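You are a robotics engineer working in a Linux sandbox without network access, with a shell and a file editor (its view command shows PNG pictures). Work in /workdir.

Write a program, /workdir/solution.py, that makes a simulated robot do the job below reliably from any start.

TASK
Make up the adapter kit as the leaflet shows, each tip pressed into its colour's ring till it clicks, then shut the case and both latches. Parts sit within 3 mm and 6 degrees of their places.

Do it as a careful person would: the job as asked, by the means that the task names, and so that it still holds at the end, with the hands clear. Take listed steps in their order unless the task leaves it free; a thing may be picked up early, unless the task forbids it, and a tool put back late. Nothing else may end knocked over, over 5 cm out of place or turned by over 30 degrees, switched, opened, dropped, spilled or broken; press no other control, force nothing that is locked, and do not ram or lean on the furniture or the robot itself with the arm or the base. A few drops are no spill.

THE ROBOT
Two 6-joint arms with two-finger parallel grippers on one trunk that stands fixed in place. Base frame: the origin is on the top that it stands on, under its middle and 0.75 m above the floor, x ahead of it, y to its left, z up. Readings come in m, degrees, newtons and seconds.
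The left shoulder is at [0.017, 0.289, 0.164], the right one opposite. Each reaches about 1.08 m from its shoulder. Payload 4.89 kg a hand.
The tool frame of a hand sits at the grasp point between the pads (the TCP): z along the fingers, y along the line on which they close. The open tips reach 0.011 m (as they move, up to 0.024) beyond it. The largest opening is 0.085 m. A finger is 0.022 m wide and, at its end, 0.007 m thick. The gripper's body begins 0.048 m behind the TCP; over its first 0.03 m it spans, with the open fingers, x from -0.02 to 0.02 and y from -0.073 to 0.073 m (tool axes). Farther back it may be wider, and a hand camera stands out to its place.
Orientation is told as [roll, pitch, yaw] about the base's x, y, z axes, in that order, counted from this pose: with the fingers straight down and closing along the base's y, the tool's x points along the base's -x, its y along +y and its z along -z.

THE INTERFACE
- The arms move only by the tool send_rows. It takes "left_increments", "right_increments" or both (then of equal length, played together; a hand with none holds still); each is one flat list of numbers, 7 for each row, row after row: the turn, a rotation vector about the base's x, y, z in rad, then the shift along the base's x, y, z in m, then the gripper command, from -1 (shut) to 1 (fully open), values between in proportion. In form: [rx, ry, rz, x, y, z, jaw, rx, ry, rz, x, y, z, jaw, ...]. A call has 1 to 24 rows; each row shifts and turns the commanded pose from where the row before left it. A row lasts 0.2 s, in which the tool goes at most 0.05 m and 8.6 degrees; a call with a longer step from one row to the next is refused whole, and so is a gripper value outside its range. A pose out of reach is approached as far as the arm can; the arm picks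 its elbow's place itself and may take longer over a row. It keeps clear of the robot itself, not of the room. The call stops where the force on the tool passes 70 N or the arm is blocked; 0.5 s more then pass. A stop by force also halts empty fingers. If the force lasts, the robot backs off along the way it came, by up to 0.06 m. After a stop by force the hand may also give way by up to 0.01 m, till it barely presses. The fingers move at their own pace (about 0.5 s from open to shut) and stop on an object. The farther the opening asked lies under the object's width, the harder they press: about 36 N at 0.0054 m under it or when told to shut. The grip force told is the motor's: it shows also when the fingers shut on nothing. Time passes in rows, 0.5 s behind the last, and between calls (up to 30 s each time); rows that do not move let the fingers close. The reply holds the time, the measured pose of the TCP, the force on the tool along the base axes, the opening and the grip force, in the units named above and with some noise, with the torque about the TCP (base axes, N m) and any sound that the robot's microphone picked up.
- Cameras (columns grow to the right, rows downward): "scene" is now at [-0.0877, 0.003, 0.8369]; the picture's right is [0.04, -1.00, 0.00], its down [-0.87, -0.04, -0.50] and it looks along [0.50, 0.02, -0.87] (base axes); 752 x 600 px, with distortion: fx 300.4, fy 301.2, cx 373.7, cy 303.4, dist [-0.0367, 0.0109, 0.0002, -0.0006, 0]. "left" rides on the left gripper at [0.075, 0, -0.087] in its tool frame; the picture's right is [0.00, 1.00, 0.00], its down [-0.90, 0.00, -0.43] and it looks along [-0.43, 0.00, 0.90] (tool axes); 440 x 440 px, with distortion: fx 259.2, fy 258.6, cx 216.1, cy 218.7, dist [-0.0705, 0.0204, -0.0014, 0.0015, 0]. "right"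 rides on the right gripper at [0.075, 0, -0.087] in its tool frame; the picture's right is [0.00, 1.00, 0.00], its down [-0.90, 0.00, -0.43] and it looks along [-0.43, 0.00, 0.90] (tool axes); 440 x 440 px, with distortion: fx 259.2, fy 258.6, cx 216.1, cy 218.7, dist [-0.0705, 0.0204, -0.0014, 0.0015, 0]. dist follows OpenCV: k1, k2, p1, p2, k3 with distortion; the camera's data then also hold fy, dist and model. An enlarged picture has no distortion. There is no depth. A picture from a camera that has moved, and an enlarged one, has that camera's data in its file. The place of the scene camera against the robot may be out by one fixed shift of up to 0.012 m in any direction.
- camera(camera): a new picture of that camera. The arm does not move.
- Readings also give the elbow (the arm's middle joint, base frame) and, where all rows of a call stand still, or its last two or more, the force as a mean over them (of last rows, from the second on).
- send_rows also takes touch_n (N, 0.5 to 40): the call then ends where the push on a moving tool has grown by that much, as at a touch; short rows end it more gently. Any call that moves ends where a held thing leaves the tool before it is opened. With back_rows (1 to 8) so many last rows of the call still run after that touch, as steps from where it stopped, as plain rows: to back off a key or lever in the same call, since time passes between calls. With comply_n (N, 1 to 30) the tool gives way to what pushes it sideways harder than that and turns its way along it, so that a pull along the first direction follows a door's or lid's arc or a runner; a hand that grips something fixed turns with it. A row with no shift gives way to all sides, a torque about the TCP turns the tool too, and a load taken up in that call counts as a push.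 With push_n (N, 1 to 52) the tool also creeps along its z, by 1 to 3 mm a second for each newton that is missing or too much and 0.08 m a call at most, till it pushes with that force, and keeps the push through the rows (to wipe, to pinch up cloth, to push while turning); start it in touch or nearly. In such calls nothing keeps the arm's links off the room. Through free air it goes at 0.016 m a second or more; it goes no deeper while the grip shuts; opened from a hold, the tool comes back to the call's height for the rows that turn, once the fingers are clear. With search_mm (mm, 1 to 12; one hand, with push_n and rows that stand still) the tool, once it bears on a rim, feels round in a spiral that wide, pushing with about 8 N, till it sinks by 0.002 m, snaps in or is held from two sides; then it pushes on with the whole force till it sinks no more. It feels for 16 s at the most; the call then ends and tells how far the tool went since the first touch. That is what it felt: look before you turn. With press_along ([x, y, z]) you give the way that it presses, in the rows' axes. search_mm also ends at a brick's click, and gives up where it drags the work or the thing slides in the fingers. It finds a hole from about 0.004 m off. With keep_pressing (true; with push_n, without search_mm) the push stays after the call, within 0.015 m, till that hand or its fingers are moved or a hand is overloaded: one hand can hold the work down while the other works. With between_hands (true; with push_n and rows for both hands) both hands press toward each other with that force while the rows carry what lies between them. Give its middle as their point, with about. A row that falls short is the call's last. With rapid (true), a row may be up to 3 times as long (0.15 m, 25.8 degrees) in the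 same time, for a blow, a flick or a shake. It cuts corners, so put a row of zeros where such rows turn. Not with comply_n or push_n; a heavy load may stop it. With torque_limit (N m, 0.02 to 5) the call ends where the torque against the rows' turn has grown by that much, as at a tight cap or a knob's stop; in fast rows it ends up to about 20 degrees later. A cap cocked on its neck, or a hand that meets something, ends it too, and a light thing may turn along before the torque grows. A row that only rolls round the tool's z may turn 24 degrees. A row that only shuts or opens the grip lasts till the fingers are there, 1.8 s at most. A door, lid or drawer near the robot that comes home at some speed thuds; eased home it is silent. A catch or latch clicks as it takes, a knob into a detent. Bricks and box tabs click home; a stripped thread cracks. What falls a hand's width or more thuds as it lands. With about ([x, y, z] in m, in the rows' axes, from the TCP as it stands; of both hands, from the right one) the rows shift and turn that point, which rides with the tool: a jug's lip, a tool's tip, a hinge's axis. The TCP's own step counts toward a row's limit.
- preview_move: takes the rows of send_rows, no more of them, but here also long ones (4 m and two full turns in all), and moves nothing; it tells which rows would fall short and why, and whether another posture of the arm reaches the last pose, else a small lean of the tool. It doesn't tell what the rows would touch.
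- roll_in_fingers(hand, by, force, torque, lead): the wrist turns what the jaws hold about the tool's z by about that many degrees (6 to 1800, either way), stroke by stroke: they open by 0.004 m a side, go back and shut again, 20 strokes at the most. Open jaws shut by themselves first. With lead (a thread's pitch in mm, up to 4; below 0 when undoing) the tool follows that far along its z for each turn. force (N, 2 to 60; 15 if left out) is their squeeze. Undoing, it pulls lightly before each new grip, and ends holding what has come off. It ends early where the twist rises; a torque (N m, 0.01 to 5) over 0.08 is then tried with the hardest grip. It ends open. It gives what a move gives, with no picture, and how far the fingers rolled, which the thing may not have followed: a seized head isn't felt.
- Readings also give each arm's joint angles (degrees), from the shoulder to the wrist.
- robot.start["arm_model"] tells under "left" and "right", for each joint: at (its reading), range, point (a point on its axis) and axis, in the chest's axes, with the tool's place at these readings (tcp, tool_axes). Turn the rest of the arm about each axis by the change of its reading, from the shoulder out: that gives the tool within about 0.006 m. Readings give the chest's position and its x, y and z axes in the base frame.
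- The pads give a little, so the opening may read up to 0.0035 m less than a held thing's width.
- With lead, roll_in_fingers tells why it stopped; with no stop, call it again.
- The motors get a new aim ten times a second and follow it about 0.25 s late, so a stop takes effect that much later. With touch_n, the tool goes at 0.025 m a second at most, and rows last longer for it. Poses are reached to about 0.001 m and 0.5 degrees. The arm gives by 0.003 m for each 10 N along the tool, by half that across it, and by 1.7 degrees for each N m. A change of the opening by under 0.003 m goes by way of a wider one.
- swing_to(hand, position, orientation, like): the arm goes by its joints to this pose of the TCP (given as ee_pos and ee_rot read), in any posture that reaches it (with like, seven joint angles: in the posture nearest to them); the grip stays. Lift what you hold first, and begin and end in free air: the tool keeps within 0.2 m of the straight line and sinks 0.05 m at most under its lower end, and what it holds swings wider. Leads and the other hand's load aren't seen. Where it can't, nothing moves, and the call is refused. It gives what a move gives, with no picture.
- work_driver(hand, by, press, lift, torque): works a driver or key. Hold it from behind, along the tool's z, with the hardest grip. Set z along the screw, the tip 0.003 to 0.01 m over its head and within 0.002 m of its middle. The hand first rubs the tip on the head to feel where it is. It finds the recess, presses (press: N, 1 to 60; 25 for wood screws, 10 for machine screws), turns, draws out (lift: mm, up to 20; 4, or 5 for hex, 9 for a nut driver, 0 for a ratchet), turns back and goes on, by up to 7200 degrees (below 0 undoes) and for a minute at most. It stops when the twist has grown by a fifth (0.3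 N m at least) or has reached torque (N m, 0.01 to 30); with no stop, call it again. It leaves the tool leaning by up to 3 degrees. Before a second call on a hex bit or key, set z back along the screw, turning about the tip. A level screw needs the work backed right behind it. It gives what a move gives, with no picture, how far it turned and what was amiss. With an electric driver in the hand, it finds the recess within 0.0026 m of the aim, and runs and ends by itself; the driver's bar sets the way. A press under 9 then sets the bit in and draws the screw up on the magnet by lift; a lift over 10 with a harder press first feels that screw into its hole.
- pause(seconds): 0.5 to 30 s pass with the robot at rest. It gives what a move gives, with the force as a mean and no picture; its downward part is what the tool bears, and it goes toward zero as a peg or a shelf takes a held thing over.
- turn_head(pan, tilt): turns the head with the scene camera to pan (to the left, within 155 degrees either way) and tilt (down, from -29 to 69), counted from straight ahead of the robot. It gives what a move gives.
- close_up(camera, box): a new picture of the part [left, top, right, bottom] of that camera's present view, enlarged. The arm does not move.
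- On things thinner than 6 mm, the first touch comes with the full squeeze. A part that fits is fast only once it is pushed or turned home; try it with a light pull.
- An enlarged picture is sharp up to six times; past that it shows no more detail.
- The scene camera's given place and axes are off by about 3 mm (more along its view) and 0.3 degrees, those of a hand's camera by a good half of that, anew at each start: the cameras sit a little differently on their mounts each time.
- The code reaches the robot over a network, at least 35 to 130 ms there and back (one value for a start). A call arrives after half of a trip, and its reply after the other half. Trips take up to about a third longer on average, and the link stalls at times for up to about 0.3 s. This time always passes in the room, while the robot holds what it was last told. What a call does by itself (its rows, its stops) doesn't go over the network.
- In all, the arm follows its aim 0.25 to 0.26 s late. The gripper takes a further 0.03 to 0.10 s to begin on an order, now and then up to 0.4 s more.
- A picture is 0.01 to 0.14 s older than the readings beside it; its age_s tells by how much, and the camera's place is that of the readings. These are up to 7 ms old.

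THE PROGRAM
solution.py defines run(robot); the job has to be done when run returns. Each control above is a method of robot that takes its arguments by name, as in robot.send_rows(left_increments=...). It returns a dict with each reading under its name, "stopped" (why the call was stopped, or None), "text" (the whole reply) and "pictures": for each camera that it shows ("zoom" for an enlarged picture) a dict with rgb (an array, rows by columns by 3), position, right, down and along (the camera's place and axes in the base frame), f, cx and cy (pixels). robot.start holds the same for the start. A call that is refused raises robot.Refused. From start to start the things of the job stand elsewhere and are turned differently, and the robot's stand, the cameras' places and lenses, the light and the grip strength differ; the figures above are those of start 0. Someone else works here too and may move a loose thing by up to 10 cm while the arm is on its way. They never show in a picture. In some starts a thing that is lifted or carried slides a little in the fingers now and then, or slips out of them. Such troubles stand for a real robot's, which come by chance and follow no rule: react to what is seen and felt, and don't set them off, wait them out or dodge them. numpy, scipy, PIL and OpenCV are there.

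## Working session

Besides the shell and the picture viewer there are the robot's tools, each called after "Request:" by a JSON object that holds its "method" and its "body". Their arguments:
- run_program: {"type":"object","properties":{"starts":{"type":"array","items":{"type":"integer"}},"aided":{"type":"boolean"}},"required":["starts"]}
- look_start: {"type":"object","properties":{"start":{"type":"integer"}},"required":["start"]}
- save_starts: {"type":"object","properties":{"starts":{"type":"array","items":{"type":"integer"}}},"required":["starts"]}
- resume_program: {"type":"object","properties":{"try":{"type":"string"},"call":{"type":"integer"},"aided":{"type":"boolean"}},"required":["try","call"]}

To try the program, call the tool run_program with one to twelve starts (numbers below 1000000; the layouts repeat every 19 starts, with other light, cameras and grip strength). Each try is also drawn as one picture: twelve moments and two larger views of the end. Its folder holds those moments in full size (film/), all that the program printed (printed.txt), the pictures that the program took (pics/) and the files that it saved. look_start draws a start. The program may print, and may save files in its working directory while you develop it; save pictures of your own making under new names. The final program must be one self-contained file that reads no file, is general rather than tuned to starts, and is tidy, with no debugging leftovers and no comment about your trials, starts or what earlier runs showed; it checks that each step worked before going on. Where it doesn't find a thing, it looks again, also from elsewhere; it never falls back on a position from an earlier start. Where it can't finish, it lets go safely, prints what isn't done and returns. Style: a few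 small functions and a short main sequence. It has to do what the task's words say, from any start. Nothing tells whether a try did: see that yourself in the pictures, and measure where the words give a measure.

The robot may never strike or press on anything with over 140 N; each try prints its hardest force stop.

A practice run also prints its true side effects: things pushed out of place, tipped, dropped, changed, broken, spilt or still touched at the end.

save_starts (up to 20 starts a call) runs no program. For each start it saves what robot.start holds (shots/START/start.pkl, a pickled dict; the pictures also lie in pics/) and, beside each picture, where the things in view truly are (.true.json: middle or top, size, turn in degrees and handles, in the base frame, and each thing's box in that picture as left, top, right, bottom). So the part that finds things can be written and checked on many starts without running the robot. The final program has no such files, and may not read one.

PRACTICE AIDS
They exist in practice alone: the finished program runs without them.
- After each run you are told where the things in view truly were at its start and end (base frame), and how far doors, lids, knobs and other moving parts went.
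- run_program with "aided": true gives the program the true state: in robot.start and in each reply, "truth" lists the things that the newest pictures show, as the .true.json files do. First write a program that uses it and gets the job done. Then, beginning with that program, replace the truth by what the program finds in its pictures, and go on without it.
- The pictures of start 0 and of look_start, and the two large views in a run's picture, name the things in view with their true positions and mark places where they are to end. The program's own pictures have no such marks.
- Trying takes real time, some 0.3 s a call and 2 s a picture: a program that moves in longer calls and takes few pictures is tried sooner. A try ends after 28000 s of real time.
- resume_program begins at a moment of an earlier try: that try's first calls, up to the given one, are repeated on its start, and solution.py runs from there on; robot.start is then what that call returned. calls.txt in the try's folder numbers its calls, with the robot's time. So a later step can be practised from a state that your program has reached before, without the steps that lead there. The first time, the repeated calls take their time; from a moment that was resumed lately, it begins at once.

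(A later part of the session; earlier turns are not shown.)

```bash
cd /workdir/dev; cat src/70_steps.py
```

```text
# ---------------------------------------------------------------- packing

SLIDING = (0.0007, 0.0007, 0.004, 0.04, 0.04, 0.015)  # how a part may be off in the fingers, or in its seat


def take(world, name, plan):
    """Pick a part up."""
    arm, part, width = plan.arm, plan.pick.part, plan.grip.width
    tool, arm.jaw = part @ plan.grip.tool, plan.pick.opening
    arm.travel(plan.pick.joints)
    if not world.shows(arm.shoot(around(name, part)), name, FLAT):
        world.relocate(name)
        if name not in world.parts or not alike(name, world.parts[name], part, 1.5, 4):
            raise Trouble("the %s has moved" % name)
        arm.travel(plan.pick.joints)
    if arm.lower(tool, 3) < 2.5 * MM:
        arm.grip(0)
        if 0.88 * width - 2 * MM < arm.opening < width + 2 * MM:
            miss = change(np.eye(4), inverse(tool) @ arm.pose) * [1, 0, 1, 0, 1, 0]  # the pads set the rest right
            arm.held = Held(name, inverse(plan.grip.tool @ twist(miss)), arm.opening)
            del world.parts[name]
            return arm.rise()
    world.failures.append(tool)
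    arm.grip(plan.pick.opening)
    arm.rise()
    world.relocate(name)
    raise Trouble("the fingers did not get hold of the %s" % name)


def carry(arm, joints):
    """Take what the hand holds to a posture."""
    if arm.holds():
        arm.travel(joints)
    if not arm.holds():
        raise Trouble("a part has slipped out of the fingers")


def let_go(world, arm, opening):
    world.parts[arm.held.name], arm.held = arm.pose @ arm.held.pose, None
    arm.grip(opening)
    arm.rise()


def set_down(world, arm, way):
    """Set the held part down outside the case."""
    name = arm.held.name
    carry(arm, way.joints)
    arm.lower(way.part @ inverse(arm.held.pose), 2.5, slow=10, beyond=3)
    let_go(world, arm, way.opening)
    world.relocate(name)


def line_up(world, arm, way):
    """Bring the held part over its seat, and see how it sits in the fingers. Returns the tool's goal."""
    name, place = arm.held.name, inverse(world.case) @ way.part
    carry(arm, way.joints)
    held = arm.pose @ arm.held.pose
    view = arm.shoot(np.vstack([world.ring_points(), around(name, held)]))
    case, (share,) = refine(RING_ROW, world.case, [view], FLAT, covers=world.boxes() + SHAPES[name].boxes(held))
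    if share < 0.4 or gap(case @ place, way.part)[0] > 0.8 * MM:
        world.measure_case()
        if gap(world.case @ place, way.part)[0] > 8 * MM:
            raise Trouble("the case has moved")
        carry(arm, way.joints)
        view = arm.shoot(around(name, arm.pose @ arm.held.pose))
    held = arm.pose @ arm.held.pose
    seen, _ = refine(SHAPES[name], held, [view], SLIDING, (5, 3, 2, 1.3, 0.8, 0.6))
    if not alike(name, seen, held, 1, 2) and rate(name, seen, [view], []) > 1.2 * rate(name, held, [view], []):
        arm.held = arm.held._replace(pose=inverse(arm.pose) @ seen)
    return world.case @ place @ inverse(arm.held.pose)


def press_in(arm, goal):
    """Lower the held part into its pocket, or press it into its ring. True if it went home."""
    def home():
        return arm.holds() and ("snap" in arm.heard or arm.pose[2, 3] < goal[2, 3] + 1.5 * MM)

    arm.lower(goal, 10 if arm.held.name in TIPS else 6, slow=14, beyond=3)
    if arm.holds() and not home():
        arm.play([arm.aim], push_n=10, search_mm=3, press_along=[0, 0, -1])
        arm.aim = arm.pose
    return home()


def seat_part(world, arm, way):
    """Put the held part in its place in the case."""
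    name, place = arm.held.name, inverse(world.case) @ way.part
    for _ in range(2):
        if press_in(arm, line_up(world, arm, way._replace(part=world.case @ place))):
            let_go(world, arm, way.opening)
            world.parts[name] = world.case @ place
            return check(world, name, arm.shoot(around(name, world.parts[name])))
        arm.rise()
    world.failures.append(way.part @ inverse(arm.held.pose) if arm.held else np.eye(4))
    raise Trouble("the %s does not go in" % name)


def check(world, name, view):
    """Count the part as packed if it is seen to be in its place."""
    world.packed = [other for other in world.packed if other != name]
    if not world.shows(view, name, SLIDING):
        world.measure_case()
        world.relocate(name)
    if name in world.parts and alike(name, world.parts[name], world.case @ seat(name), 2, 5):
        world.packed.append(name)


def move_part(world, names):
    """Make the next move toward packing one of these parts."""
    if world.missing():
        world.look_over()
        world.survey()
    possible = (move for move in moves(world, [name for name in names if name in world.parts]) if move[1].arm)
    name, plan, seated = next(possible, (None, None, None))
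    if not plan:
        raise Trouble("there is no way to get at: " + ", ".join(names))
    take(world, name, plan)
    try:
        (seat_part if seated else set_down)(world, plan.arm, plan.put)
    finally:
        if plan.arm.holds():
            set_down(world, plan.arm, plan.pick)


def pack(world, names):
    """Pack the parts of one step of the leaflet."""
    for _ in range(6 + 3 * len(names)):
        todo = [name for name in names if name not in world.packed]
        if not todo:
            return
        try:
            move_part(world, todo)
        except Trouble as trouble:
            print(trouble)
    raise Trouble("could not pack: " + ", ".join(todo))


# ---------------------------------------------------------------- shutting the case

def stroke(world, path, places):
    """Bring shut fingers over the start of a path of (y, z) in the case's frame, at one of these places along it.

    Returns the arm and the tool's poses.
    """
    options, boxes = [], world.boxes()
    for arm, x, yaw in itertools.product(world.arms, places, (-90, 90)):
        poses = [world.case @ shift(x * MM, y * MM, z * MM + fingertip(0)) @ turn("z", yaw) @ DOWN for y, z in path]
        joints = [arm_joints(arm.side, T) for T in [above(poses[0])] + poses]
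        if all(q is not None for q in joints) and np.ptp(joints, axis=0)[5] < 120:
            slack = min(arm.slack(q, arm.other(parked=True), boxes) for q in joints)
            options.append((effort(joints[0], arm.joints) + abs(x) + 20000 * max(0.03 - slack, 0), arm, poses, joints[0]))
    if not options:
        raise Trouble("the case is out of reach")
    _, arm, poses, joints = min(options, key=lambda option: option[0])
    arm.jaw = 0
    arm.travel(joints)
    return arm, poses


def shut_lid(world):
    """Tip the lid forward from behind, and ease it down."""
    path = []
    for angle in (108, *range(100, 9, -6)):
        c, s = np.cos(np.radians(angle)), np.sin(np.radians(angle))
        out, up = (180, 75) if angle > 100 else (180, 55) if angle > 45 else (170, 44 + 11 * s)
        path.append((166.5 - out * c + up * s, 22 + out * s + up * c))
    arm, poses = stroke(world, path + [(0, LID_TOP)], (0, -50, 50, -100, 100))
    if arm.lower(poses[0], 3) < 5 * MM and arm.play(poses[1:-1]):
        world.lid = 0
        height = arm.lower(poses[-1], 8, beyond=3)
        arm.rise()
        if abs(height) < 2 * MM:
            return
    raise Trouble("the lid is not shut")


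def shut_latch(world, x):
    """Swing a latch up with the fingertips, and push it home till it clicks."""
    angles = np.radians(np.arange(80, 19, -5))
    path = np.c_[-48.5 - 30.5 * np.sin(angles), 3.2 + 24.4 * (np.cos(angles) - 0.17)]
    arm, poses = stroke(world, [path[0] - [4, 0], *path, *(path[-1] + [1.5 * k, 0] for k in range(1, 9))], (x,))
    clicked = False
    if arm.lower(poses[0], 3) < 2 * MM:
        for part in [poses[1:-8]] + [[pose] for pose in poses[-8:]]:
            arm.play(part)
            clicked = "click" in arm.heard
            if clicked:
                break
    arm.line(shift(*-0.008 * world.case[:3, 1]) @ arm.aim)
    arm.rise()
    if not clicked:
        raise Trouble("a latch is not shut")


LID_TOP = 63.5


def run(robot):
    world = World(robot)
    try:
        world.look_over()
        world.calibrate()
        world.survey()
        for names in LEAFLET:
            pack(world, names)
        shut_lid(world)
        for x in (-80, 80):
            shut_latch(world, x)
    except Trouble as trouble:
        print("Not done:", trouble)
    for arm in world.arms:
        arm.park()
```

```bash
cd /workdir/dev; cat src/40_motion.py
```

```text
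# ---------------------------------------------------------------- moving the arms

class Arm:
    def __init__(self, robot, side, world):
        self.robot, self.side, self.world = robot, side, world
        self.read(robot.start)
        self.aim, self.jaw, self.held, self.heard = self.pose, self.opening, None, ""
        self.camera = Camera(robot, side)
        self.camera.offset = self.camera.whole.eye - apply(self.pose, LENS)
        self.lens = inverse(self.pose) @ shift(*-self.camera.offset) @ self.camera.whole.pose

    def read(self, reply):
        self.pose = shift(*reply[self.side + "_ee_pos"])
        self.pose[:3, :3] = Rotation.from_euler("xyz", reply[self.side + "_ee_rot"], degrees=True).as_matrix()
        self.pose = self.pose @ DOWN
        self.opening, self.force = reply[self.side + "_opening"], np.array(reply[self.side + "_wrist_force"])
        joints = arm_joints(self.side, self.pose, slack=12)
        self.joints = self.joints if joints is None else joints

    def play(self, poses, **options):
        """Go through the poses, one row each; False if the arm did not get to the last."""
        self.heard = ""
        for first in range(0, len(poses), 24):
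            part = poses[first:first + 24]
            steps = [change(a, b) for a, b in zip([self.aim] + part, part)]
            rows = [float(x) for v in steps for x in (*v[3:], *v[:3], np.clip(self.jaw / 0.0425 - 1, -1, 1))]
            reply = self.robot.send_rows(**{self.side + "_increments": rows}, **options)
            self.read(reply)
            self.heard += "".join(line for line in reply["text"].splitlines() if "heard" in line)
            if reply["stopped"] or gap(self.pose, part[-1])[0] > 6 * MM:
                self.aim = self.pose
                return False
            self.aim = changed(part[-1], 0.3 * np.any(steps) * change(part[-1], self.pose))  # most of a miss is chance
        return True

    def line(self, goal, step=0.04, **options):
        distance, angle = gap(self.aim, goal)
        count = int(max(distance / step, angle / 8)) + 1
        way = change(self.aim, goal)
        return self.play([changed(self.aim, way * (k + 1) / count) for k in range(count)], **options)

    def lower(self, goal, force, slow=8, beyond=0):
        """Come down on the goal, slowly for the last mm, till something is touched. Returns the height left."""
        self.line(above(goal, 0.035))
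        heights = np.r_[np.arange(30, slow, -5), np.linspace(slow, -beyond, int((slow + beyond) / 1.5) + 1)]
        self.play([above(goal, height * MM) for height in heights], touch_n=force)
        return self.pose[2, 3] - goal[2, 3]

    def rise(self):
        self.line(above(self.aim), step=0.02)

    def grip(self, opening):
        self.jaw = opening
        self.play([self.aim])

    def holds(self):
        if self.held and self.opening < 0.75 * self.held.width:
            self.held = None
        return bool(self.held)

    def load(self):
        """Spheres for the fingertips and for what they hold, in the tool's frame."""
        ends = beads([0, -self.jaw / 2, 0.01], [0, self.jaw / 2, 0.01], 0.018)
        if not self.held:
            return ends
        points = apply(self.held.pose, skin(SHAPES[self.held.name].bounds, 0.03))
        return np.vstack([ends, np.c_[points, np.full(len(points), 0.004)]])

    def slack(self, joints, other, boxes, load=None):
        """How much more room than it needs the arm has in this posture; with a load, also its gripper."""
        T, upper, fore, wrist, gripper = arm_spheres(self.side, joints)
        hand = np.vstack([wrist, gripper])
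        free = np.vstack([fore, wrist] if load is None else [fore, hand, carried(T, load)])
        every = np.vstack([upper, fore, hand])
        return min(min(spacing(hand, upper) - 0.036, spacing(every, other) - 0.038) + self.world.daring,
                   spacing(every, TRUNK) - 0.012,
                   (self.world.room(free[:, :3], boxes) - free[:, 3]).min() - 0.015,
                   (distances(upper[-16:, :3], boxes) - upper[-16:, 3]).min() - 0.02)

    def other(self, parked=False):
        """Spheres for the other arm."""
        arm = next(a for a in self.world.arms if a is not self)
        return np.vstack(arm_spheres(arm.side, PARKED if parked else arm.joints)[1:])

    def between(self, a, b):
        """Postures from a to b that are one row apart."""
        poses = [arm_frames(self.side, q)[0] for q in np.linspace(a, b, 9)]
        widest = max(max(d / 0.044, angle / 7.6) for d, angle in map(gap, poses, poses[1:]))
        return list(np.linspace(a, b, int(8 * widest) + 2)[1:])

    def route(self, goal):
        """The shortest clear way to the goal posture, by way of raised ones if need be."""
        around = self.other(), self.world.boxes(), self.load()
        raised = [arm_joints(self.side, shift(-near, 0, rise) @ arm_frames(self.side, q)[0] @ shift(z=-back))
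                  for q in (self.joints, goal) for near, rise, back in DETOURS]
        stops = [self.joints, goal, PARKED, np.r_[PARKED[:5], goal[5]]] + [q for q in raised if q is not None]
        ends = [min(self.slack(q, *around) - 0.002, 0) for q in stops[:2]] + [0] * len(stops)

        @functools.lru_cache(None)
        def spare(i, j):
            return min(self.slack(q, *around) for q in self.between(stops[i], stops[j])) - min(ends[i], ends[j])

        ways = [(0, *middle, 1) for n in range(4) for middle in itertools.permutations(range(2, len(stops)), n)]
        ways.sort(key=lambda way: sum(effort(stops[i], stops[j]) for i, j in zip(way, way[1:])))
        for least, way in itertools.product((0, -0.012), ways):
            if all(spare(i, j) >= least for i, j in zip(way, way[1:])):
                return [q for i, j in zip(way, way[1:]) for q in self.between(stops[i], stops[j])]
        raise Trouble("no clear way for the %s arm" % self.side)

    def travel(self, goal):
        """Go to a posture through free air, with the other arm out of the way."""
        for arm in self.world.arms:
            if arm is not self and goal is not PARKED:
                arm.park()
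        if not self.play([arm_frames(self.side, q)[0] for q in self.route(goal)]):
            raise Trouble("the %s arm was stopped on its way" % self.side)

    def park(self):
        if effort(self.joints, PARKED) > 5:
            self.travel(PARKED)

    def shoot(self, points):
        covers = [(self.pose @ frame, half + MM) for frame, half in finger_boxes(self.opening)]
        return self.camera.shoot(self.pose @ self.lens, points, covers)

    def viewpoint(self, points, earlier=(), away=0.1):
        """The cost and posture of a good look at the points, from another side than the earlier views."""
        middle, other, boxes, options = points.mean(0), self.other(parked=True), self.world.boxes(), []
        tall = [b for b in boxes if b[0][2, 3] > 0.06]
        around = [b for b in boxes if distances(middle[None], [b])[0] > 0.005]
        for yaw, (pitch, roll), more in itertools.product(range(0, 360, 30), LEANS, (0, 0.06, 0.14)):
            T = shift(*middle) @ turn("z", yaw) @ turn("y", pitch) @ turn("x", roll) @ DOWN @ shift(z=-away - more)
            joints, eye = arm_joints(self.side, T), (T @ self.lens)[:3, 3]
            if joints is not None:
                apart = min([angle_between(eye - middle, view.eye - middle) for view in earlier], default=90)
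                steep = angle_between(eye - middle, [0, 0, 1])
                cost = effort(self.joints, joints) + 12 * max(38 - apart, 0) + 1500 * more + 4 * max(steep - 30, 0)
                options.append((cost, joints, eye))
        choice = np.inf, None
        for cost, joints, eye in sorted(options, key=lambda o: o[0]):
            if cost < choice[0] and hidden(eye, points, tall).mean() < 0.15:
                slack = self.slack(joints, other, boxes, self.load())
                cost += 6000 * max(0.015 - slack, 0) + 300 * hidden(eye, middle[None] + [0, 0, 0.005], around).mean()
                if slack > 0 and cost < choice[0]:
                    choice = cost, joints
        return choice


HOVER = 0.06
DETOURS = [(0, 0.05, 0), (0, 0.12, 0), (0, 0.25, 0), (0.07, 0.08, 0), (0, 0.03, 0.1)]
LEANS = [(0, 0), (20, 0), (-15, 0), (0, 22), (0, -22), (42, 0), (20, 35), (20, -35)]


def above(tool, height=HOVER):
    """The pose from which the open fingers come down around a part."""
    up = np.array([0, 0, 1]) - tool[2, 1] * tool[:3, 1]
    return shift(*height * up / np.linalg.norm(up)) @ tool


def effort(a, b):
    return np.linalg.norm((a - b) * [1.5, 1.5, 1.2, 0.7, 0.7, 0.4])
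```

```bash
cd /workdir/dev; cat src/10_geometry.py src/20_kit.py
```

```text
"""Pack the universal adapter kit in the leaflet's order, shut the case and latch it.

Lengths are in metres, angles in degrees, poses are 4 x 4 matrices in the base frame.
"""
import collections
import functools
import itertools

import cv2
import numpy as np
from scipy import ndimage
from scipy.spatial import ConvexHull
from scipy.spatial.transform import Rotation

MM = 0.001
DOWN = np.diag([-1.0, 1.0, -1.0, 1.0])  # the tool with its fingers straight down


class Trouble(Exception):
    """A step did not work out."""


# ---------------------------------------------------------------- geometry

def shift(x=0.0, y=0.0, z=0.0):
    T = np.eye(4)
    T[:3, 3] = x, y, z
    return T


def turn(axis, angle):
    i, j = {"x": (1, 2), "y": (2, 0), "z": (0, 1)}[axis]
    c, s = np.cos(np.radians(angle)), np.sin(np.radians(angle))
    T = np.eye(4)
    T[i, i], T[i, j], T[j, i], T[j, j] = c, -s, s, c
    return T


def twist(v):
    """The pose given by a shift and a rotation vector."""
    T = shift(*v[:3])
    T[:3, :3] = Rotation.from_rotvec(v[3:]).as_matrix()
    return T


def inverse(T):
    return np.linalg.inv(T)


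def apply(T, points):
    return np.asarray(points) @ T[:3, :3].T + T[:3, 3]


def change(A, B):
    """Shift and rotation vector, in base axes, that lead from pose A to pose B."""
    return np.r_[B[:3, 3] - A[:3, 3], Rotation.from_matrix(B[:3, :3] @ A[:3, :3].T).as_rotvec()]


def changed(T, v):
    out = twist(v)
    out[:3, :3] = out[:3, :3] @ T[:3, :3]
    out[:3, 3] += T[:3, 3]
    return out


def gap(A, B):
    """Distance and angle between two poses."""
    v = change(A, B)
    return np.linalg.norm(v[:3]), np.degrees(np.linalg.norm(v[3:]))


def angle_between(a, b):
    return np.degrees(np.arctan2(np.linalg.norm(np.cross(a, b)), np.dot(a, b)))


def heading(T):
    return np.degrees(np.arctan2(T[1, 0], T[0, 0]))


def box(x, y, z, frame=np.eye(4)):
    """A box, as (pose, half sizes), from its ranges in mm along the axes of a frame."""
    ranges = np.array([x, y, z]) * MM
    return frame @ shift(*ranges.mean(1)), np.abs(ranges[:, 1] - ranges[:, 0]) / 2


def corners(boxes):
    return [apply(frame, half * list(itertools.product((-1, 1), repeat=3))) for frame, half in boxes]


def ball(centre, radius):
    ways = np.array([way for way in itertools.product((-1, 0, 1), repeat=3) if any(way)])
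    return centre + radius * ways / np.linalg.norm(ways, axis=1, keepdims=True)


def local(points, boxes):
    """The points in the frame of each box, and the boxes' half sizes."""
    frames = np.array([b[0] for b in boxes])
    return (points[None] - frames[:, None, :3, 3]) @ frames[:, :3, :3], np.array([b[1] for b in boxes])[:, None]


def separations(points, boxes):
    """Distance of each point from each box; below zero inside it."""
    inside, half = local(points, boxes)
    x, y, z = np.moveaxis(np.abs(inside) - half, 2, 0)
    outside = np.sqrt(np.maximum(x, 0) ** 2 + np.maximum(y, 0) ** 2 + np.maximum(z, 0) ** 2)
    return outside + np.minimum(np.maximum(np.maximum(x, y), z), 0)


def distances(points, boxes):
    return separations(points, boxes).min(0)


def hidden(eye, points, boxes):
    """Which points have a box between them and the eye."""
    if not boxes:
        return np.zeros(len(points), bool)
    ends, half = local(points, boxes)
    start, _ = local(eye[None], boxes)
    way = ends - start + 1e-12
    a, b = (-half - start) / way, (half - start) / way
    enter, leave = np.minimum(a, b).max(2), np.maximum(a, b).min(2)
    return ((enter < leave) & (enter < 0.997) & (leave > 0)).any(0)


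def skin(boxes, pitch):
    """Points all over the faces of the boxes."""
    out = []
    for frame, half in boxes:
        axes = [np.linspace(-h, h, int(np.ceil(2 * h / pitch)) + 1) for h in half]
        grid = np.stack(np.meshgrid(*axes), -1).reshape(-1, 3)
        out.append(apply(frame, grid[(np.abs(grid) > half - 1e-9).any(1)]))
    return np.vstack(out)


# ---------------------------------------------------------------- the robot's shape

SIDES = ("left", "right")
MIRROR = np.diag([1.0, -1.0, 1.0, 1.0])  # the left arm is the mirror image of the right one
BASE = np.array([0.06, -0.42, 0.164])
UPPER, FORE, OFFSET, WRIST, TOOL = 0.425, 0.392, 0.134, 0.1, 0.242
LENS = np.array([0.075, 0.0, -0.087])  # the hand camera's place in the tool frame
JOINT_RANGE = np.array([[-168, 168], [-93, 110], [8, 157], [-64, 271], [15, 165], [-172, 172]])
PARKED = np.array([20.0, -25.0, 65.0, 40.0, 90.0, 0.0])  # clear of the other arm and of the scene camera's view


def arm_frames(side, joints):
    """The tool's pose and the corners of the arm, from the shoulder outward."""
    pan, lift, bend, pitch, yaw, roll = joints
    T = shift(*BASE) @ turn("z", pan) @ turn("y", lift)
    corners = [BASE, apply(T, [0, 0.138, 0]), apply(T, [0, 0.138, UPPER])]
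    for step in (shift(z=UPPER) @ turn("y", bend), shift(z=FORE), turn("y", -pitch) @ shift(y=OFFSET),
                 shift(x=WRIST) @ turn("x", 90 - yaw)):
        T = T @ step
        corners.append(T[:3, 3])
    T = T @ shift(z=-TOOL) @ DOWN @ turn("z", roll)
    return (T, np.array(corners)) if side == "right" else (MIRROR @ T @ MIRROR, apply(MIRROR, corners))


def arm_joints(side, T, slack=0):
    """The joint angles, elbow up, that put the tool at T; None if there are none."""
    T = T if side == "right" else MIRROR @ T @ MIRROR
    x, z = T[:3, 0], T[:3, 2]
    wrist = T[:3, 3] - TOOL * z - BASE
    if np.hypot(*wrist[:2]) < OFFSET * 1.05:
        return None
    pan = np.arctan2(wrist[1], wrist[0]) - np.arcsin(OFFSET / np.hypot(*wrist[:2]))
    ahead, left = np.array([np.cos(pan), np.sin(pan), 0]), np.array([-np.sin(pan), np.cos(pan), 0])
    slope = np.arctan2(-z @ ahead, -z[2])
    link = np.cos(slope) * ahead - [0, 0, np.sin(slope)]
    out, up = (wrist - WRIST * link) @ ahead, (wrist - WRIST * link)[2]
    cosine = (out ** 2 + up ** 2 - UPPER ** 2 - FORE ** 2) / (2 * UPPER * FORE)
    if abs(cosine) > 1:
        return None
    bend = np.arccos(cosine)
    lift = np.arctan2(out, up) - np.arctan2(FORE * np.sin(bend), UPPER + FORE * cosine)
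    roll = np.arctan2(x @ np.cross(link, z), -x @ link)
    joints = np.degrees([pan, lift, bend, lift + bend - slope, np.arccos(z @ left), roll])
    return joints if ((joints > JOINT_RANGE[:, 0] - slack) & (joints < JOINT_RANGE[:, 1] + slack)).all() else None


def fingertip(opening):
    """How far the fingertips reach beyond the TCP."""
    return np.sqrt(0.0575 ** 2 - (opening / 2 - 0.0057) ** 2) - 0.033


def finger_boxes(opening):
    h, end = opening / 2 / MM, fingertip(opening) / MM
    return [box((-wide, wide), (s * h, s * (h + thick)), (end - top, end - foot))
            for s in (-1, 1) for wide, thick, foot, top in ((11, 7.5, 0, 38), (7.5, 13.5, 6, 42), (14, 33, 41, 60))]


def palm_boxes(opening):
    h = opening / 2 / MM
    return [box((-19.5, 19.5), (-64 - h / 4, 64 + h / 4), (-95, -53)),
            box((-18, 18), (-min(h + 44, 75), min(h + 44, 75)), (-53, fingertip(opening) / MM - 60)),
            box((-36, 36), (-36, 36), (-150, -93)),
            box((64, 98), (-19, 19), (-117, -78)), box((36, 70), (-8, 8), (-127, -100))]


def beads(a, b, radius):
    """Spheres (x, y, z, radius) that fill the link from a to b."""
    centres = np.linspace(a, b, int(np.linalg.norm(np.subtract(b, a)) / 0.04) + 2)
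    return np.c_[centres, np.full(len(centres), radius)]


def arm_spheres(side, joints):
    """The tool's pose, and spheres for the upper arm, the forearm, the wrist and the gripper."""
    T, (base, shoulder, elbow, knee, wrist1, wrist2, wrist3) = arm_frames(side, joints)
    upper = [beads(base * [1, 1, 0], base * [1, 1, 0.2], 0.078), beads(base * [1, 1, 0.4], base, 0.062),
             beads(base, base + 1.08 * (shoulder - base), 0.062),
             beads(shoulder, elbow, 0.055), beads(elbow, knee, 0.06)]
    wrist = [beads(wrist1, wrist2 + 0.1 * (wrist2 - wrist1), 0.043), beads(wrist2, wrist3, 0.043),
             beads(apply(T, [0, 0, -0.255]), apply(T, [0, 0, -0.135]), 0.041)]
    return T, np.vstack(upper), beads(knee, wrist1, 0.043), np.vstack(wrist), carried(T, GRIPPER)


def carried(T, spheres):
    return np.c_[apply(T, spheres[:, :3]), spheres[:, 3]]


def spacing(a, b):
    """The narrowest gap between two sets of spheres."""
    return (np.linalg.norm(a[:, None, :3] - b[None, :, :3], axis=2) - a[:, None, 3] - b[None, :, 3]).min()


GRIPPER = np.vstack([[0, 0, -0.11, 0.041], beads([0, -0.055, -0.07], [0, 0.055, -0.07], 0.022),
                     beads([0, -0.05, -0.025], [0, 0.05, -0.025], 0.022),
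                     beads([0.04, 0, -0.115], [0.08, 0, -0.097], 0.025)])
TRUNK = np.vstack([beads([-0.05, 0, 0.04], [0.05, 0, 0.04], 0.05), beads([0, 0, 0.07], [-0.15, 0, 0.75], 0.028)])


# ---------------------------------------------------------------- the kit's shapes, in mm

def prism(corners, bottom, top):
    return np.array([[x, y, z] for x, y in corners for z in (bottom, top)], float)


def circle(radius, x=0.0, y=0.0, count=24):
    angles = np.linspace(0, 2 * np.pi, count, endpoint=False)
    return np.c_[x + radius * np.cos(angles), y + radius * np.sin(angles)]


def rectangle(length, width, x=0.0, y=0.0, angle=0.0, corner=0.0):
    centres = np.array([[1, 1], [-1, 1], [-1, -1], [1, -1]]) * (np.array([length, width]) / 2 - corner)
    rim = np.vstack([circle(corner, *centre)[6 * k:6 * k + 7] for k, centre in enumerate(centres)]) if corner else centres
    return rim @ turn("z", angle)[:2, :2].T + [x, y]


def rounded(length, width, height, corner):
    layers = [(corner * (1 - np.cos(a)), height / 2 - corner * (1 - np.sin(a))) for a in np.radians([0, 30, 60, 89])]
    return np.vstack([prism(rectangle(length - 2 * inset, width - 2 * inset, corner=corner - inset), -z, z)
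                      for inset, z in layers])


class Shape:
    """A thing made of convex pieces, whose outlines show in a picture. The first piece is its body."""

    def __init__(self, *pieces):
        self.pieces = [np.float64(piece) * MM for piece in pieces]
        self.points = np.vstack(self.pieces)
        self.solids = [ConvexHull(piece).equations for piece in self.pieces if np.ptp(piece, axis=0).min() > 0]
        self.bounds = [box(*zip(piece.min(0), piece.max(0))) for piece in pieces]

    def boxes(self, pose):
        return [(pose @ frame, half) for frame, half in self.bounds]

    def hides(self, eye, points):
        """Which of these points on it are behind one of its own pieces."""
        out = np.zeros(len(points), bool)
        for faces in self.solids:
            start = faces[:, :3] @ eye + faces[:, 3] + 0.25 * MM
            way = (points - eye) @ faces[:, :3].T + 1e-12
            cut = -start / way
            enter, leave = np.where(way < 0, cut, 0).max(1), np.where(way > 0, cut, 1).min(1)
            out |= enter < np.minimum(leave, 1)
        return out


def mains_head(*pins):
    return Shape(rounded(38, 34, 20.4, 2.8), *pins)


def barrel_tip(pin):
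    body = np.vstack([prism(circle(5.95), -11.5, 10.6), prism(circle(5.3), 11.5, 11.5)])
    shape = Shape(body, prism(circle(pin / 2), -21.5, -11.5), prism(circle(5.9), -4.3, -4.3))
    shape.bounds[::2] = [box((-5.7, 5.7), (-2.7, 2.7), (-11.5, 11.5), turn("z", angle)) for angle in (0, 60)]
    shape.bounds.append(box((-5.7, 5.7), (-2.7, 2.7), (-11.5, 11.5), turn("z", 120)))
    return shape


FOAM = 19.3
TIPS = dict(white=3.0, yellow=3.5, orange=4.0, red=4.5, pink=4.8, purple=5.0, blue=5.5, teal=6.0, green=6.3, black=6.5)
RINGS = {colour: 26 * k - 117.0 for k, colour in enumerate(TIPS)}
POCKETS = {"brick": (-68, 116.5), "lead": (69.3, 116.5), "car plug": (99.2, 51.7),
           "EU": (-110.6, 51.8), "UK": (-60.8, 51.8), "US": (-11.1, 51.8), "AU": (38.3, 51.8)}
SHAPES = {
    "brick": Shape(rounded(110, 46, 30.3, 4), prism(rectangle(107.6, 43.6, corner=2.8), 14.1, 14.1)),
    "lead": Shape(np.vstack([prism(rectangle(99.5 - 2 * inset, 33.3 - 2 * inset, corner=16.6 - inset), -z, z)
                             for inset, z in ((0, 9), (0.9, 11.1), (3, 12))]), prism(rectangle(9.5, 32.6), -10.8, 11.8)),
    "car plug": Shape(rounded(38.4, 22.7, 23, 2.3) - [14.9, 0, 0],
                      np.vstack([prism(circle(10), 4, 23.5), prism(circle(6), 29, 29)])[:, ::-1],
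                      prism(circle(2.3), 29, 33.7)[:, ::-1]),
    "EU": mains_head(prism([(17.1, 0), (12.2, 6.7), (-12.2, 6.7), (-17.1, 0), (-12.2, -6.7), (12.2, -6.7)], 10, 20),
                     *[prism(circle(2, x, 0, 8), 20, 38.2) for x in (-9.5, 9.5)]),
    "UK": mains_head(prism(rectangle(3.8, 7.8, 0, 10.6), 10, 31.8),
                     *[prism(rectangle(6.2, 3.8, x, -11.5), 10, 27.7) for x in (-11, 11)]),
    "US": mains_head(*[prism(rectangle(1.3, 6.2, x, 0), 10, 25.9) for x in (-6.4, 6.4)]),
    "AU": mains_head(*[prism(rectangle(1.4, 6.2, 6.9 * s, 0, 30 * s), 10, 26.7) for s in (-1, 1)]),
    **{colour: barrel_tip(pin) for colour, pin in TIPS.items()}}
HEADS = ("EU", "UK", "US", "AU")
HEAD_BODY = mains_head()
RING_ROW = Shape(*[prism(circle(10.25, x, count=48), FOAM, FOAM) for x in RINGS.values()])
HOLES = list(itertools.product((-80, -40, 0, 40, 80), (-77.5, -22.5)))
BOARD = Shape(prism(rectangle(230, 205), 0, 16), *[prism(circle(4, x, y), 16, 16) for x, y in HOLES])
TRAY = Shape(prism(rectangle(220, 170, corner=12), 12, 12))
PAINT = {"white": (1.53, 1.5, 1.5), "yellow": (1.6, 1.32, 0.29), "orange": (1.67, 0.77, 0.26),  # the foam is 1
         "red": (1.42, 0.28, 0.29), "pink": (1.73, 1.03, 1.32), "purple": (0.83, 0.4, 1.2), "blue": (0.1, 0.53, 1.42),
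         "teal": (0.03, 1.35, 1.45), "green": (0.03, 1.0, 0.42), "black": (0.27, 0.27, 0.28),
         "wood": (1.26, 0.8, 0.24), "shade": (0.95, 0.52, 0.14), "board": (1.07, 0.84, 0.6), "case": (0.25, 0.42, 0.6)}


LEAFLET = (("lead", "brick"), ("UK", "EU"), ("US", "AU"), ("car plug",),
           ("pink", "red", "orange", "yellow", "white"), ("black", "green", "teal", "blue", "purple"))
ORDER = sum(LEAFLET, ())
TYPICAL = {"brick": 0.7, "lead": 0.52, "car plug": 0.62, "head": 0.77, "tip": 0.6}  # the score of a true fit


def kind(name):
    return "tip" if name in TIPS else "head" if name in HEADS else name


def seat(name):
    """Where a part belongs, in the frame of the case."""
    if name in TIPS:
        return shift(RINGS[name] * MM, 0, 30.3 * MM)
    return shift(*np.array(POCKETS[name]) * MM, 8.2 * MM - SHAPES[name].points[:, 2].min())


def around(name, pose):
    """Points that frame a part in a picture."""
    return ball(pose[:3, 3], np.linalg.norm(SHAPES[name].points, axis=1).max() + 0.013)


def spins(name):
    """The turns that leave a part as it was."""
    if name == "car plug":
        return [turn("x", angle) for angle in range(0, 360, 90)]
    return [turn("z", angle) for angle in range(0, 360, 15 if name in TIPS else 360 if name in ("UK", "AU") else 180)]


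def misfit(name, A, B):
    """Distance and angle between two poses of a part, as far as they can be told apart."""
    if name in TIPS:
        return gap(A, B)[0], angle_between(A[:3, 2], B[:3, 2])
    return min((gap(A @ T, B) for T in spins(name)), key=lambda g: g[1])


def alike(name, A, B, distance, angle):
    return np.less(misfit(name, A, B), (distance * MM, angle)).all()
```

```bash
cd /workdir/dev; cat src/50_world.py src/60_plan.py
```

```text
# ---------------------------------------------------------------- what is where

class World:
    """What is known of the table and of the things on it."""

    def __init__(self, robot):
        self.arms, self.camera = [Arm(robot, side, self) for side in SIDES], Camera(robot, "scene")
        self.parts, self.packed, self.stands, self.lid = {}, [], [], 108
        self.case, self.scene, self.clutter = None, None, None
        self.failures, self.daring = [], 0  # tool poses that did not work; how much of the safety margins to give up

    def boxes(self, without=None):
        """Everything on the table but the clutter and what the hands hold; also where unseen parts might be."""
        if self.case is None:
            return [box((100, 750), (-700, 700), (0, 215))]
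        lower, lid = case_boxes(self.case, self.lid)
        parts = [b for name, pose in self.parts.items() if name != without for b in SHAPES[name].boxes(pose)]
        return lower + lid + stand_boxes(*self.stands) + parts

    def missing(self):
        return [name for name in ORDER if name not in self.parts and all(
            not arm.held or arm.held.name != name for arm in self.arms)]

    def from_clutter(self, points):
        """Clutter stands within its outline in the scene picture, and cannot reach out of that."""
        if self.clutter is None:
            return np.ones(len(points))
        foot, sight = self.clutter.at(points * [1, 1, 0]), self.clutter.at(points) * (0.8 - points[:, 2:])
        return np.maximum.reduce([foot, sight, points[:, 2:] - np.array([0.08, 0.3])]).min(1) + self.daring

    def room(self, points, boxes):
        """How far each point is from the table, its ends, its clutter, these boxes and parts not yet found."""
        x, y, z = points.T
        return np.minimum.reduce([distances(points, boxes), self.from_clutter(points),
                                  z - 0.045 * bool(self.missing()), 0.72 - x, 0.72 - abs(y)])

    def look(self, points, earlier=(), arms=None, away=0.1):
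        """A hand camera's view of the points, from another side than the earlier views."""
        (_, joints), arm = min(((arm.viewpoint(points, earlier, away), arm) for arm in arms or self.arms),
                               key=lambda option: option[0][0])
        if joints is None:
            raise Trouble("no place to look from")
        arm.travel(joints)
        return arm.shoot(points)

    def ring_points(self):
        return apply(self.case, prism(rectangle(275, 50), FOAM, FOAM) * MM)

    def look_over(self):
        """Take in the whole table with the scene camera."""
        for arm in self.arms:
            arm.park()
        view = overview(self.camera)
        if self.scene:
            view.pose, view.white = self.scene.pose, self.scene.white
            case, share = find_case(view)
            if share > 0.3 and gap(case, self.case)[0] > 3 * MM:
                self.move_case(case)
        else:
            self.case, share = find_case(view)
            if share < 0.3:
                raise Trouble("the case is not to be seen")
            view.white = foam_colour(view, self.case)
        blank(view)
        self.scene = view
        self.map_table()

    def move_case(self, case):
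        for name in self.packed:
            self.parts[name] = case @ inverse(self.case) @ self.parts[name]
        self.case = case

    def measure_case(self):
        """Find the case again, which may have been moved."""
        for _ in range(2):
            views = []
            for _ in range(2):
                views.append(self.look(self.ring_points(), views, away=0.13))
            start, _ = find_case(views[0], heading(self.case) + np.arange(-12, 13, 3))
            case, shares = refine(RING_ROW, start, views, FLAT, covers=self.boxes())
            if min(shares) > 0.4:
                return self.move_case(case)
            self.look_over()
        raise Trouble("the case is not to be seen")

    def map_table(self):
        self.stands = find_stands(self.scene, self.case)
        self.clutter = find_clutter(self.scene, self.boxes())

    def calibrate(self):
        """Measure on the row of rings how the cameras truly sit."""
        rough = self.case
        for arm in self.arms:
            views = []
            for _ in range(3):
                views.append(self.look(apply(self.case, prism(rectangle(280, 90), FOAM, FOAM) * MM), views, [arm], 0.15))
            start, _ = find_case(views[0], heading(self.case) + np.arange(-4, 5, 2))

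            def poses(v):
                return [view.pose @ inverse(view.pose @ twist(v[6:])) @ changed(start, v[:6]) for view in views]

            v, shares = fit(RING_ROW, views, poses, FLAT + (0.003,) * 6, (6, 4, 3, 2, 1.3, 1, 0.8))
            if min(shares) < 0.4:
                raise Trouble("the %s camera does not find the rings" % arm.side)
            arm.camera.white = np.mean([foam_colour(view, pose) for view, pose in zip(views, poses(v))], axis=0)
            arm.camera.error, self.case = arm.camera.error @ twist(v[6:]), changed(start, v[:6])
        seen = self.scene.pose = shift(*change(rough, self.case)[:3]) @ self.scene.pose
        v, _ = fit(RING_ROW, [self.scene], lambda u: [seen @ inverse(seen @ twist(u)) @ self.case],
                   (0.008,) * 3 + (0.005,) * 3, (3, 2, 1.3, 1))
        self.scene.pose = seen @ twist(v)
        self.map_table()

    def free(self, view, name, dismissed):
        """For each pixel, how ready one is to believe that it shows this part."""
        size = view.rgb.shape[1::-1]
        ground = view.at_height(np.dstack(np.meshgrid(*[np.linspace(0, n - 1, n // 5) for n in size])), 0)
        apart = self.clutter.sample(self.clutter.project(ground))[..., 0] + 0.045 * (name in ("brick", "lead"))
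        free = cv2.resize(ramp(apart, 0, 0.005) * ramp(abs(ground[..., 1]), 0.56, 0.52), size)
        lower, lid = case_boxes(self.case, self.lid)
        parts = [apply(pose, piece) for other, pose in self.parts.items() for piece in SHAPES[other].pieces]
        ring = [apply(self.case, RING_ROW.pieces[list(TIPS).index(name)])] if name in TIPS else []
        free[silhouette(view, corners(lower))] *= 0.4
        if paint_of(name) == "white" and kind(name) in ("head", "tip"):
            free[silhouette(view, [apply(self.stands[1], TRAY.points)], 3 * MM)] *= 0.5
        free[silhouette(view, corners(lid + view.covers) + parts + ring + dismissed, 1.5 * MM)] = 0
        return free

    def inspect(self, name, near):
        """Look closely at what may be this part or one like it. Returns the fit, if it is one."""
        names = [head for head in HEADS if head not in self.packed] if name in HEADS else [name]
        views, typical = [], TYPICAL[kind(name)]
        for count in range(1, 6):
            views.append(self.look(around(name, near), views))
            if count > 1:
                found, lead = recognise(names, views, near, self.boxes(without=name))
                if found.score > (1.04 - 0.08 * count) * typical and lead > 0.1 - 0.02 * count:
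                    return found
                if found.score > 0.45 * typical:
                    near = found.pose
                elif count > 2 or found.score < 0.1 * typical:
                    return None

    def shows(self, view, name, spread):
        """Whether the view shows the part where it is believed to be, though it might have moved by this spread."""
        covers = self.boxes(without=name)
        pose, _ = refine(SHAPES[name], self.parts[name], [view], spread, covers=covers)
        return rate(name, pose, [view], covers) > 0.45 * TYPICAL[kind(name)] and alike(name, pose, self.parts[name], 1.5, 4)

    def relocate(self, name):
        """Measure anew where a part is, or count it as missing."""
        found = self.inspect(name, self.parts[name])
        del self.parts[name]
        if found:
            self.parts[found.name] = found.pose

    def searches(self):
        """Views to search in, each with the least score that is worth a closer look."""
        yield self.scene, 0.35
        grid = np.stack(np.meshgrid(np.arange(0.13, 0.52, 0.02), np.arange(-0.49, 0.5, 0.02), [0.015]), -1).reshape(-1, 3)
        lower, lid = case_boxes(self.case, self.lid)
        grid = grid[(self.from_clutter(grid) > 0) & (distances(grid, lower) > 0.005)]
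        for points, least in ((grid[hidden(self.scene.eye, grid, lid)], 0.42), (grid, 0.25)):
            while len(points):
                near = np.linalg.norm(points - points[0], axis=1) < 0.13
                try:
                    yield self.look(np.vstack([points[near], ball(points[near].mean(0), 0.04)]), away=0.16), least
                except Trouble:
                    pass
                points = points[~near]
            yield self.scene, 0.14

    def survey(self):
        """Find every part whose place is not known."""
        rejected = collections.defaultdict(list)
        for view, least in self.searches():
            for name in self.missing():
                dismissed = rejected[name if name in TIPS else kind(name)]
                for _ in range(5 if name in HEADS else 2):
                    score, near = spot(view, name, self.free(view, name, dismissed))
                    if score < least:
                        break
                    found = self.inspect(name, near)
                    if not found or found.name in self.parts:
                        dismissed.append(ball(near[:3, 3], np.ptp(SHAPES[name].points[:, 1]) / 2 + 0.006))
                    if found:
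                        self.parts[found.name] = found.pose
                    if name in self.parts:
                        break
            if not self.missing():
                break
        self.clutter = find_clutter(self.scene, self.boxes())


# ---------------------------------------------------------------- choosing how to hold a part

Grip = collections.namedtuple("Grip", "cost tool width")  # the tool's pose in the part's frame
Way = collections.namedtuple("Way", "cost part opening joints")  # the part's pose, turned to suit the grip
Plan = collections.namedtuple("Plan", "cost arm grip pick put")
Held = collections.namedtuple("Held", "name pose width")  # the part's pose in the tool's frame
NO_PLAN = Plan(np.inf, None, None, None, None)
TAKING, LEAVING = (0.007, 0.004, 0.0025), (0.004, 0.002)  # how far each open finger may stand off the part


@functools.lru_cache(None)
def grips(name):
    """The ways to hold a part. The smaller and the more off its middle the pads' contact is, the more it costs."""
    shape, found = SHAPES[name], []
    for side in [np.eye(4), turn("x", 90) if name in TIPS else turn("z", 90)]:
        points = apply(inverse(side), shape.points if name in TIPS else shape.pieces[0]) / MM
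        near, far = points[:, 1].min(), points[:, 1].max()
        if far - near > 60:
            continue
        faces = [points[abs(points[:, 1] - y) < 0.25][:, ::2] for y in (near, far)]
        low, high = np.max([f.min(0) for f in faces], axis=0), np.min([f.max(0) for f in faces], axis=0)
        face = np.stack(np.meshgrid(*[np.linspace(a, b, int(b - a) + 2) for a, b in zip(low, high)]), -1).reshape(-1, 2)
        reaches = (np.ptp(points[:, 0]) / 2 - 1.6, -5, 1, 7, 11, 17)
        depths = FOAM + 1.8 - seat(name)[2, 3] / MM + np.arange(-10.5, 15, 3.5)
        signs = (-1, 1)
        if name in TIPS:
            depths, signs = ((-4.4,), signs) if side[2, 2] < 0.5 else (depths, (1,))
        for pitch, sign, reach, depth in itertools.product(PITCHES, signs, reaches, depths):
            along, across = np.array([[sign * np.sin(np.radians(pitch)), -np.cos(np.radians(pitch))],
                                      [sign * np.cos(np.radians(pitch)), np.sin(np.radians(pitch))]])
            end = np.array([(low[0] + high[0]) / 2 + sign * (reach - 11 * abs(across[0])), depth + 11 * across[1]])
            bites = np.min([11 - abs((face - end) @ across), (end - face) @ along, 37 - (end - face) @ along], axis=0)
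            for cant in (0,) if name in TIPS or pitch > 45 else (0, -19, 19):
                slant = np.sin(np.radians(cant))
                bite, width = bites.max() - abs(slant) * (far - near) / 2, round(far - near + bites.max() * abs(slant), 1) * MM
                if bite > 2.4:
                    touched = face[bites > 0]
                    spread, lever = np.sqrt(touched.var(0).sum()), touched[:, 0].mean()
                    cost = (4 / bite) ** 2 + (4 / spread) ** 2 + (lever / (spread + 3)) ** 2 + abs(cant) / 2
                    tool = side @ shift(end[0] * MM, (near + far) / 2 * MM, end[1] * MM) @ turn("y", -sign * pitch)
                    tool = tool @ turn("x", cant) @ shift(0, bite * slant / 2 * MM, fingertip(width)) @ DOWN
                    found += [Grip(cost, tool @ turn("z", flip), width) for flip in (0, 180)]
    return found


PITCHES = (0, 10, 20, 30, 45, 60, 75, 90, 105, 125, 145)


@functools.lru_cache(None)
def gripper_skin(opening):
    fingers = finger_boxes(opening)
    return np.vstack([skin(fingers[:2] + fingers[3:5], 4 * MM), skin(fingers[2::3], 7 * MM), skin(palm_boxes(opening), 0.013)])


@functools.lru_cache(None)
def pad_ends(opening):
    return np.array([[x, s * (opening / 2 + y), fingertip(opening), 1] for x in (-0.011, 0.011) for y in (0, 0.0075) for s in (-1, 1)])


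def tightness(world, tool, opening, boxes):
    """A cost that grows as the gripper comes near to things; infinite if it would touch one."""
    points = apply(tool, gripper_skin(opening))
    gaps = np.r_[separations(points, boxes + [BOTTOM]).min(1), world.from_clutter(points).min() - 2 * MM]
    return np.sum((2.2 * MM / gaps) ** 2) if gaps.min() > 0.8 * MM else np.inf


BOTTOM = box((-999, 999), (-999, 999), (-99, 0))


class Access:
    """The ways in which the hands can have their grips on a part at some pose."""

    def __init__(self, world, name, pose, margins):
        self.world, self.name, self.margins, self.boxes = world, name, margins, world.boxes(without=name)
        self.near = [b for b, d in zip(self.boxes, separations(pose[None, :3, 3], self.boxes)) if d < 0.19]
        if name in TIPS:
            pose = shift(*pose[:3, 3]) @ turn("z", np.degrees(np.arctan2(pose[1, 2], pose[0, 2]))) @ turn(
                "y", angle_between(pose[:3, 2], [0, 0, 1])) if pose[2, 2] < 0.9999 else pose
        self.poses = np.array([pose @ T for T in spins(name)])
        self.tools = self.poses[None] @ np.array([grip.tool for grip in grips(name)])[:, None]
        tilts, cants = np.degrees([np.arccos(-self.tools[..., 2, 2].clip(-1, 1)), np.arcsin(abs(self.tools[..., 2, 1]).clip(0, 1))])
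        possible = (tilts < 73) & (cants < 63)
        ends = np.array([pad_ends(grip.width) for grip in grips(name)])[np.nonzero(possible)[0]]
        ends = ends @ self.tools[possible][:, :3].transpose(0, 2, 1)
        possible[possible] = distances(ends.reshape(-1, 3), self.near + [BOTTOM]).reshape(-1, 8).min(1) > 0.8 * MM
        self.leaning = np.where(possible, (tilts / 55) ** 2 + (cants / 40) ** 2, np.inf)
        for tool in world.failures:
            if gap(tool, pose)[0] < 0.05:
                self.leaning += 4 * (abs((self.tools * tool).sum(2))[..., 1:3].min(-1) > 0.97)
        self.way, self.fingers = functools.lru_cache(None)(self.way), functools.lru_cache(None)(self.fingers)

    def fingers(self, k, spin):
        """The cost of the room for the gripper, and the best opening."""
        tool, width, own = self.tools[k, spin], grips(self.name)[k].width, SHAPES[self.name].boxes(self.poses[spin])
        if tightness(self.world, tool, width, self.near) == np.inf:
            return np.inf, None
        cost, opening = min((tightness(self.world, tool, width + 2 * margin, self.near + own[:1]), width + 2 * margin)
                            for margin in self.margins)
        clear = cost < np.inf and all(tightness(self.world, above(tool, height), opening, self.near) < np.inf
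                                      for height in (0.012, 0.03, HOVER))
        return (cost if clear else np.inf), opening

    def way(self, k, arm):
        """The cheapest way for this arm to have grip number k on the part."""
        options, other, choice = [], arm.other(parked=True), Way(np.inf, None, None, None)
        for spin in np.flatnonzero(self.leaning[k] < np.inf):
            tool = self.tools[k, spin]
            low, high = arm_joints(arm.side, tool), arm_joints(arm.side, above(tool))
            if low is not None and high is not None:
                options.append((self.leaning[k, spin] + effort(high, PARKED) / 250, spin, low, high))
        for cost, spin, low, high in sorted(options, key=lambda option: option[0]):
            if cost + 0.8 < choice.cost:
                slack = min(arm.slack(joints, other, self.boxes) for joints in (low, high))
                room, opening = self.fingers(k, spin) if slack > 0 else (np.inf, None)
                if cost + room + ramp(slack, 0.02, 0) < choice.cost:
                    choice = Way(cost + room + ramp(slack, 0.02, 0), self.poses[spin], opening, high)
        return choice


def transfer(source, goal, limit=30):
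    """The cheapest plan to take the part from one access to the other."""
    options, choice = grips(source.name), NO_PLAN._replace(cost=limit)
    bounds = np.array([grip.cost for grip in options]) + source.leaning.min(1) + goal.leaning.min(1)
    for k, arm in itertools.product(np.argsort(bounds), source.world.arms):
        if bounds[k] + 3 > choice.cost:
            break
        pick = source.way(k, arm)
        if options[k].cost + pick.cost + 1 < choice.cost:
            cost = options[k].cost + pick.cost + goal.way(k, arm).cost
            if cost < choice.cost:
                choice = Plan(cost, arm, options[k], pick, goal.way(k, arm))
    return choice if choice.arm else NO_PLAN


def stages(world, name, pose):
    """Poses on the board in which a part can be set down to be taken anew, the roomiest place first."""
    board, others = world.stands[0], [b for other, at in world.parts.items() if other != name for b in SHAPES[other].boxes(at)]
    places = apply(board, np.array([[x, y, 16] for x in (-60, -20, 20, 60) for y in (-50, 15, 55)]) * MM)
    room = np.minimum(distances(places, others + sum(case_boxes(world.case, world.lid), [])), world.from_clutter(places))
    rating = np.minimum(room, 0.08) - 0.1 * np.linalg.norm(places - [0.3, -0.1, 0], axis=1)
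    attitude = turn("y", 90) if name in TIPS and pose[2, 2] < 0.9 else np.eye(4)
    rise = -apply(attitude, SHAPES[name].points)[:, 2].min()
    return [[shift(*place) @ shift(z=rise) @ turn("z", yaw) @ attitude for yaw in range(0, 360, 45)]
            for place in places[np.argsort(-rating)[:3]]]


def choose(world, name, aside=False):
    """The plan for a part's next move, and whether that leads to its seat."""
    source = Access(world, name, world.parts[name], TAKING)
    goal = Access(world, name, world.case @ seat(name), LEAVING)
    direct, choice = NO_PLAN if aside else transfer(source, goal, 40), (np.inf, NO_PLAN)
    for poses in stages(world, name, world.parts[name]):
        for pose in poses:
            if min(direct.cost, choice[0]) > 13:
                stage = Access(world, name, pose, TAKING)
                onward = transfer(stage, goal, 15)
                plan = transfer(source, stage, 60) if onward.arm else NO_PLAN
                choice = min(choice, (plan.cost + onward.cost, plan), key=lambda option: option[0])
        if min(direct.cost, choice[0]) < 30:
            break
    return (direct, True) if direct.cost < choice[0] + 3 else (choice[1], False)


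def moves(world, names):
    """Possible next moves toward packing one of these parts: of its own, of a part in its way, or a daring one."""
    world.daring = 0
    for name in names:
        yield name, *choose(world, name)
    boxes = [b for name in names for b in SHAPES[name].boxes(world.parts[name])]
    gaps = {name: distances(pose[None, :3, 3], boxes)[0] for name, pose in world.parts.items()}
    for name in sorted(set(gaps) - {*names, *world.packed}, key=gaps.get):
        if gaps[name] < 0.045:
            yield name, *choose(world, name, aside=True)
    world.daring = 0.012
    for name in names:
        yield name, *choose(world, name)
```

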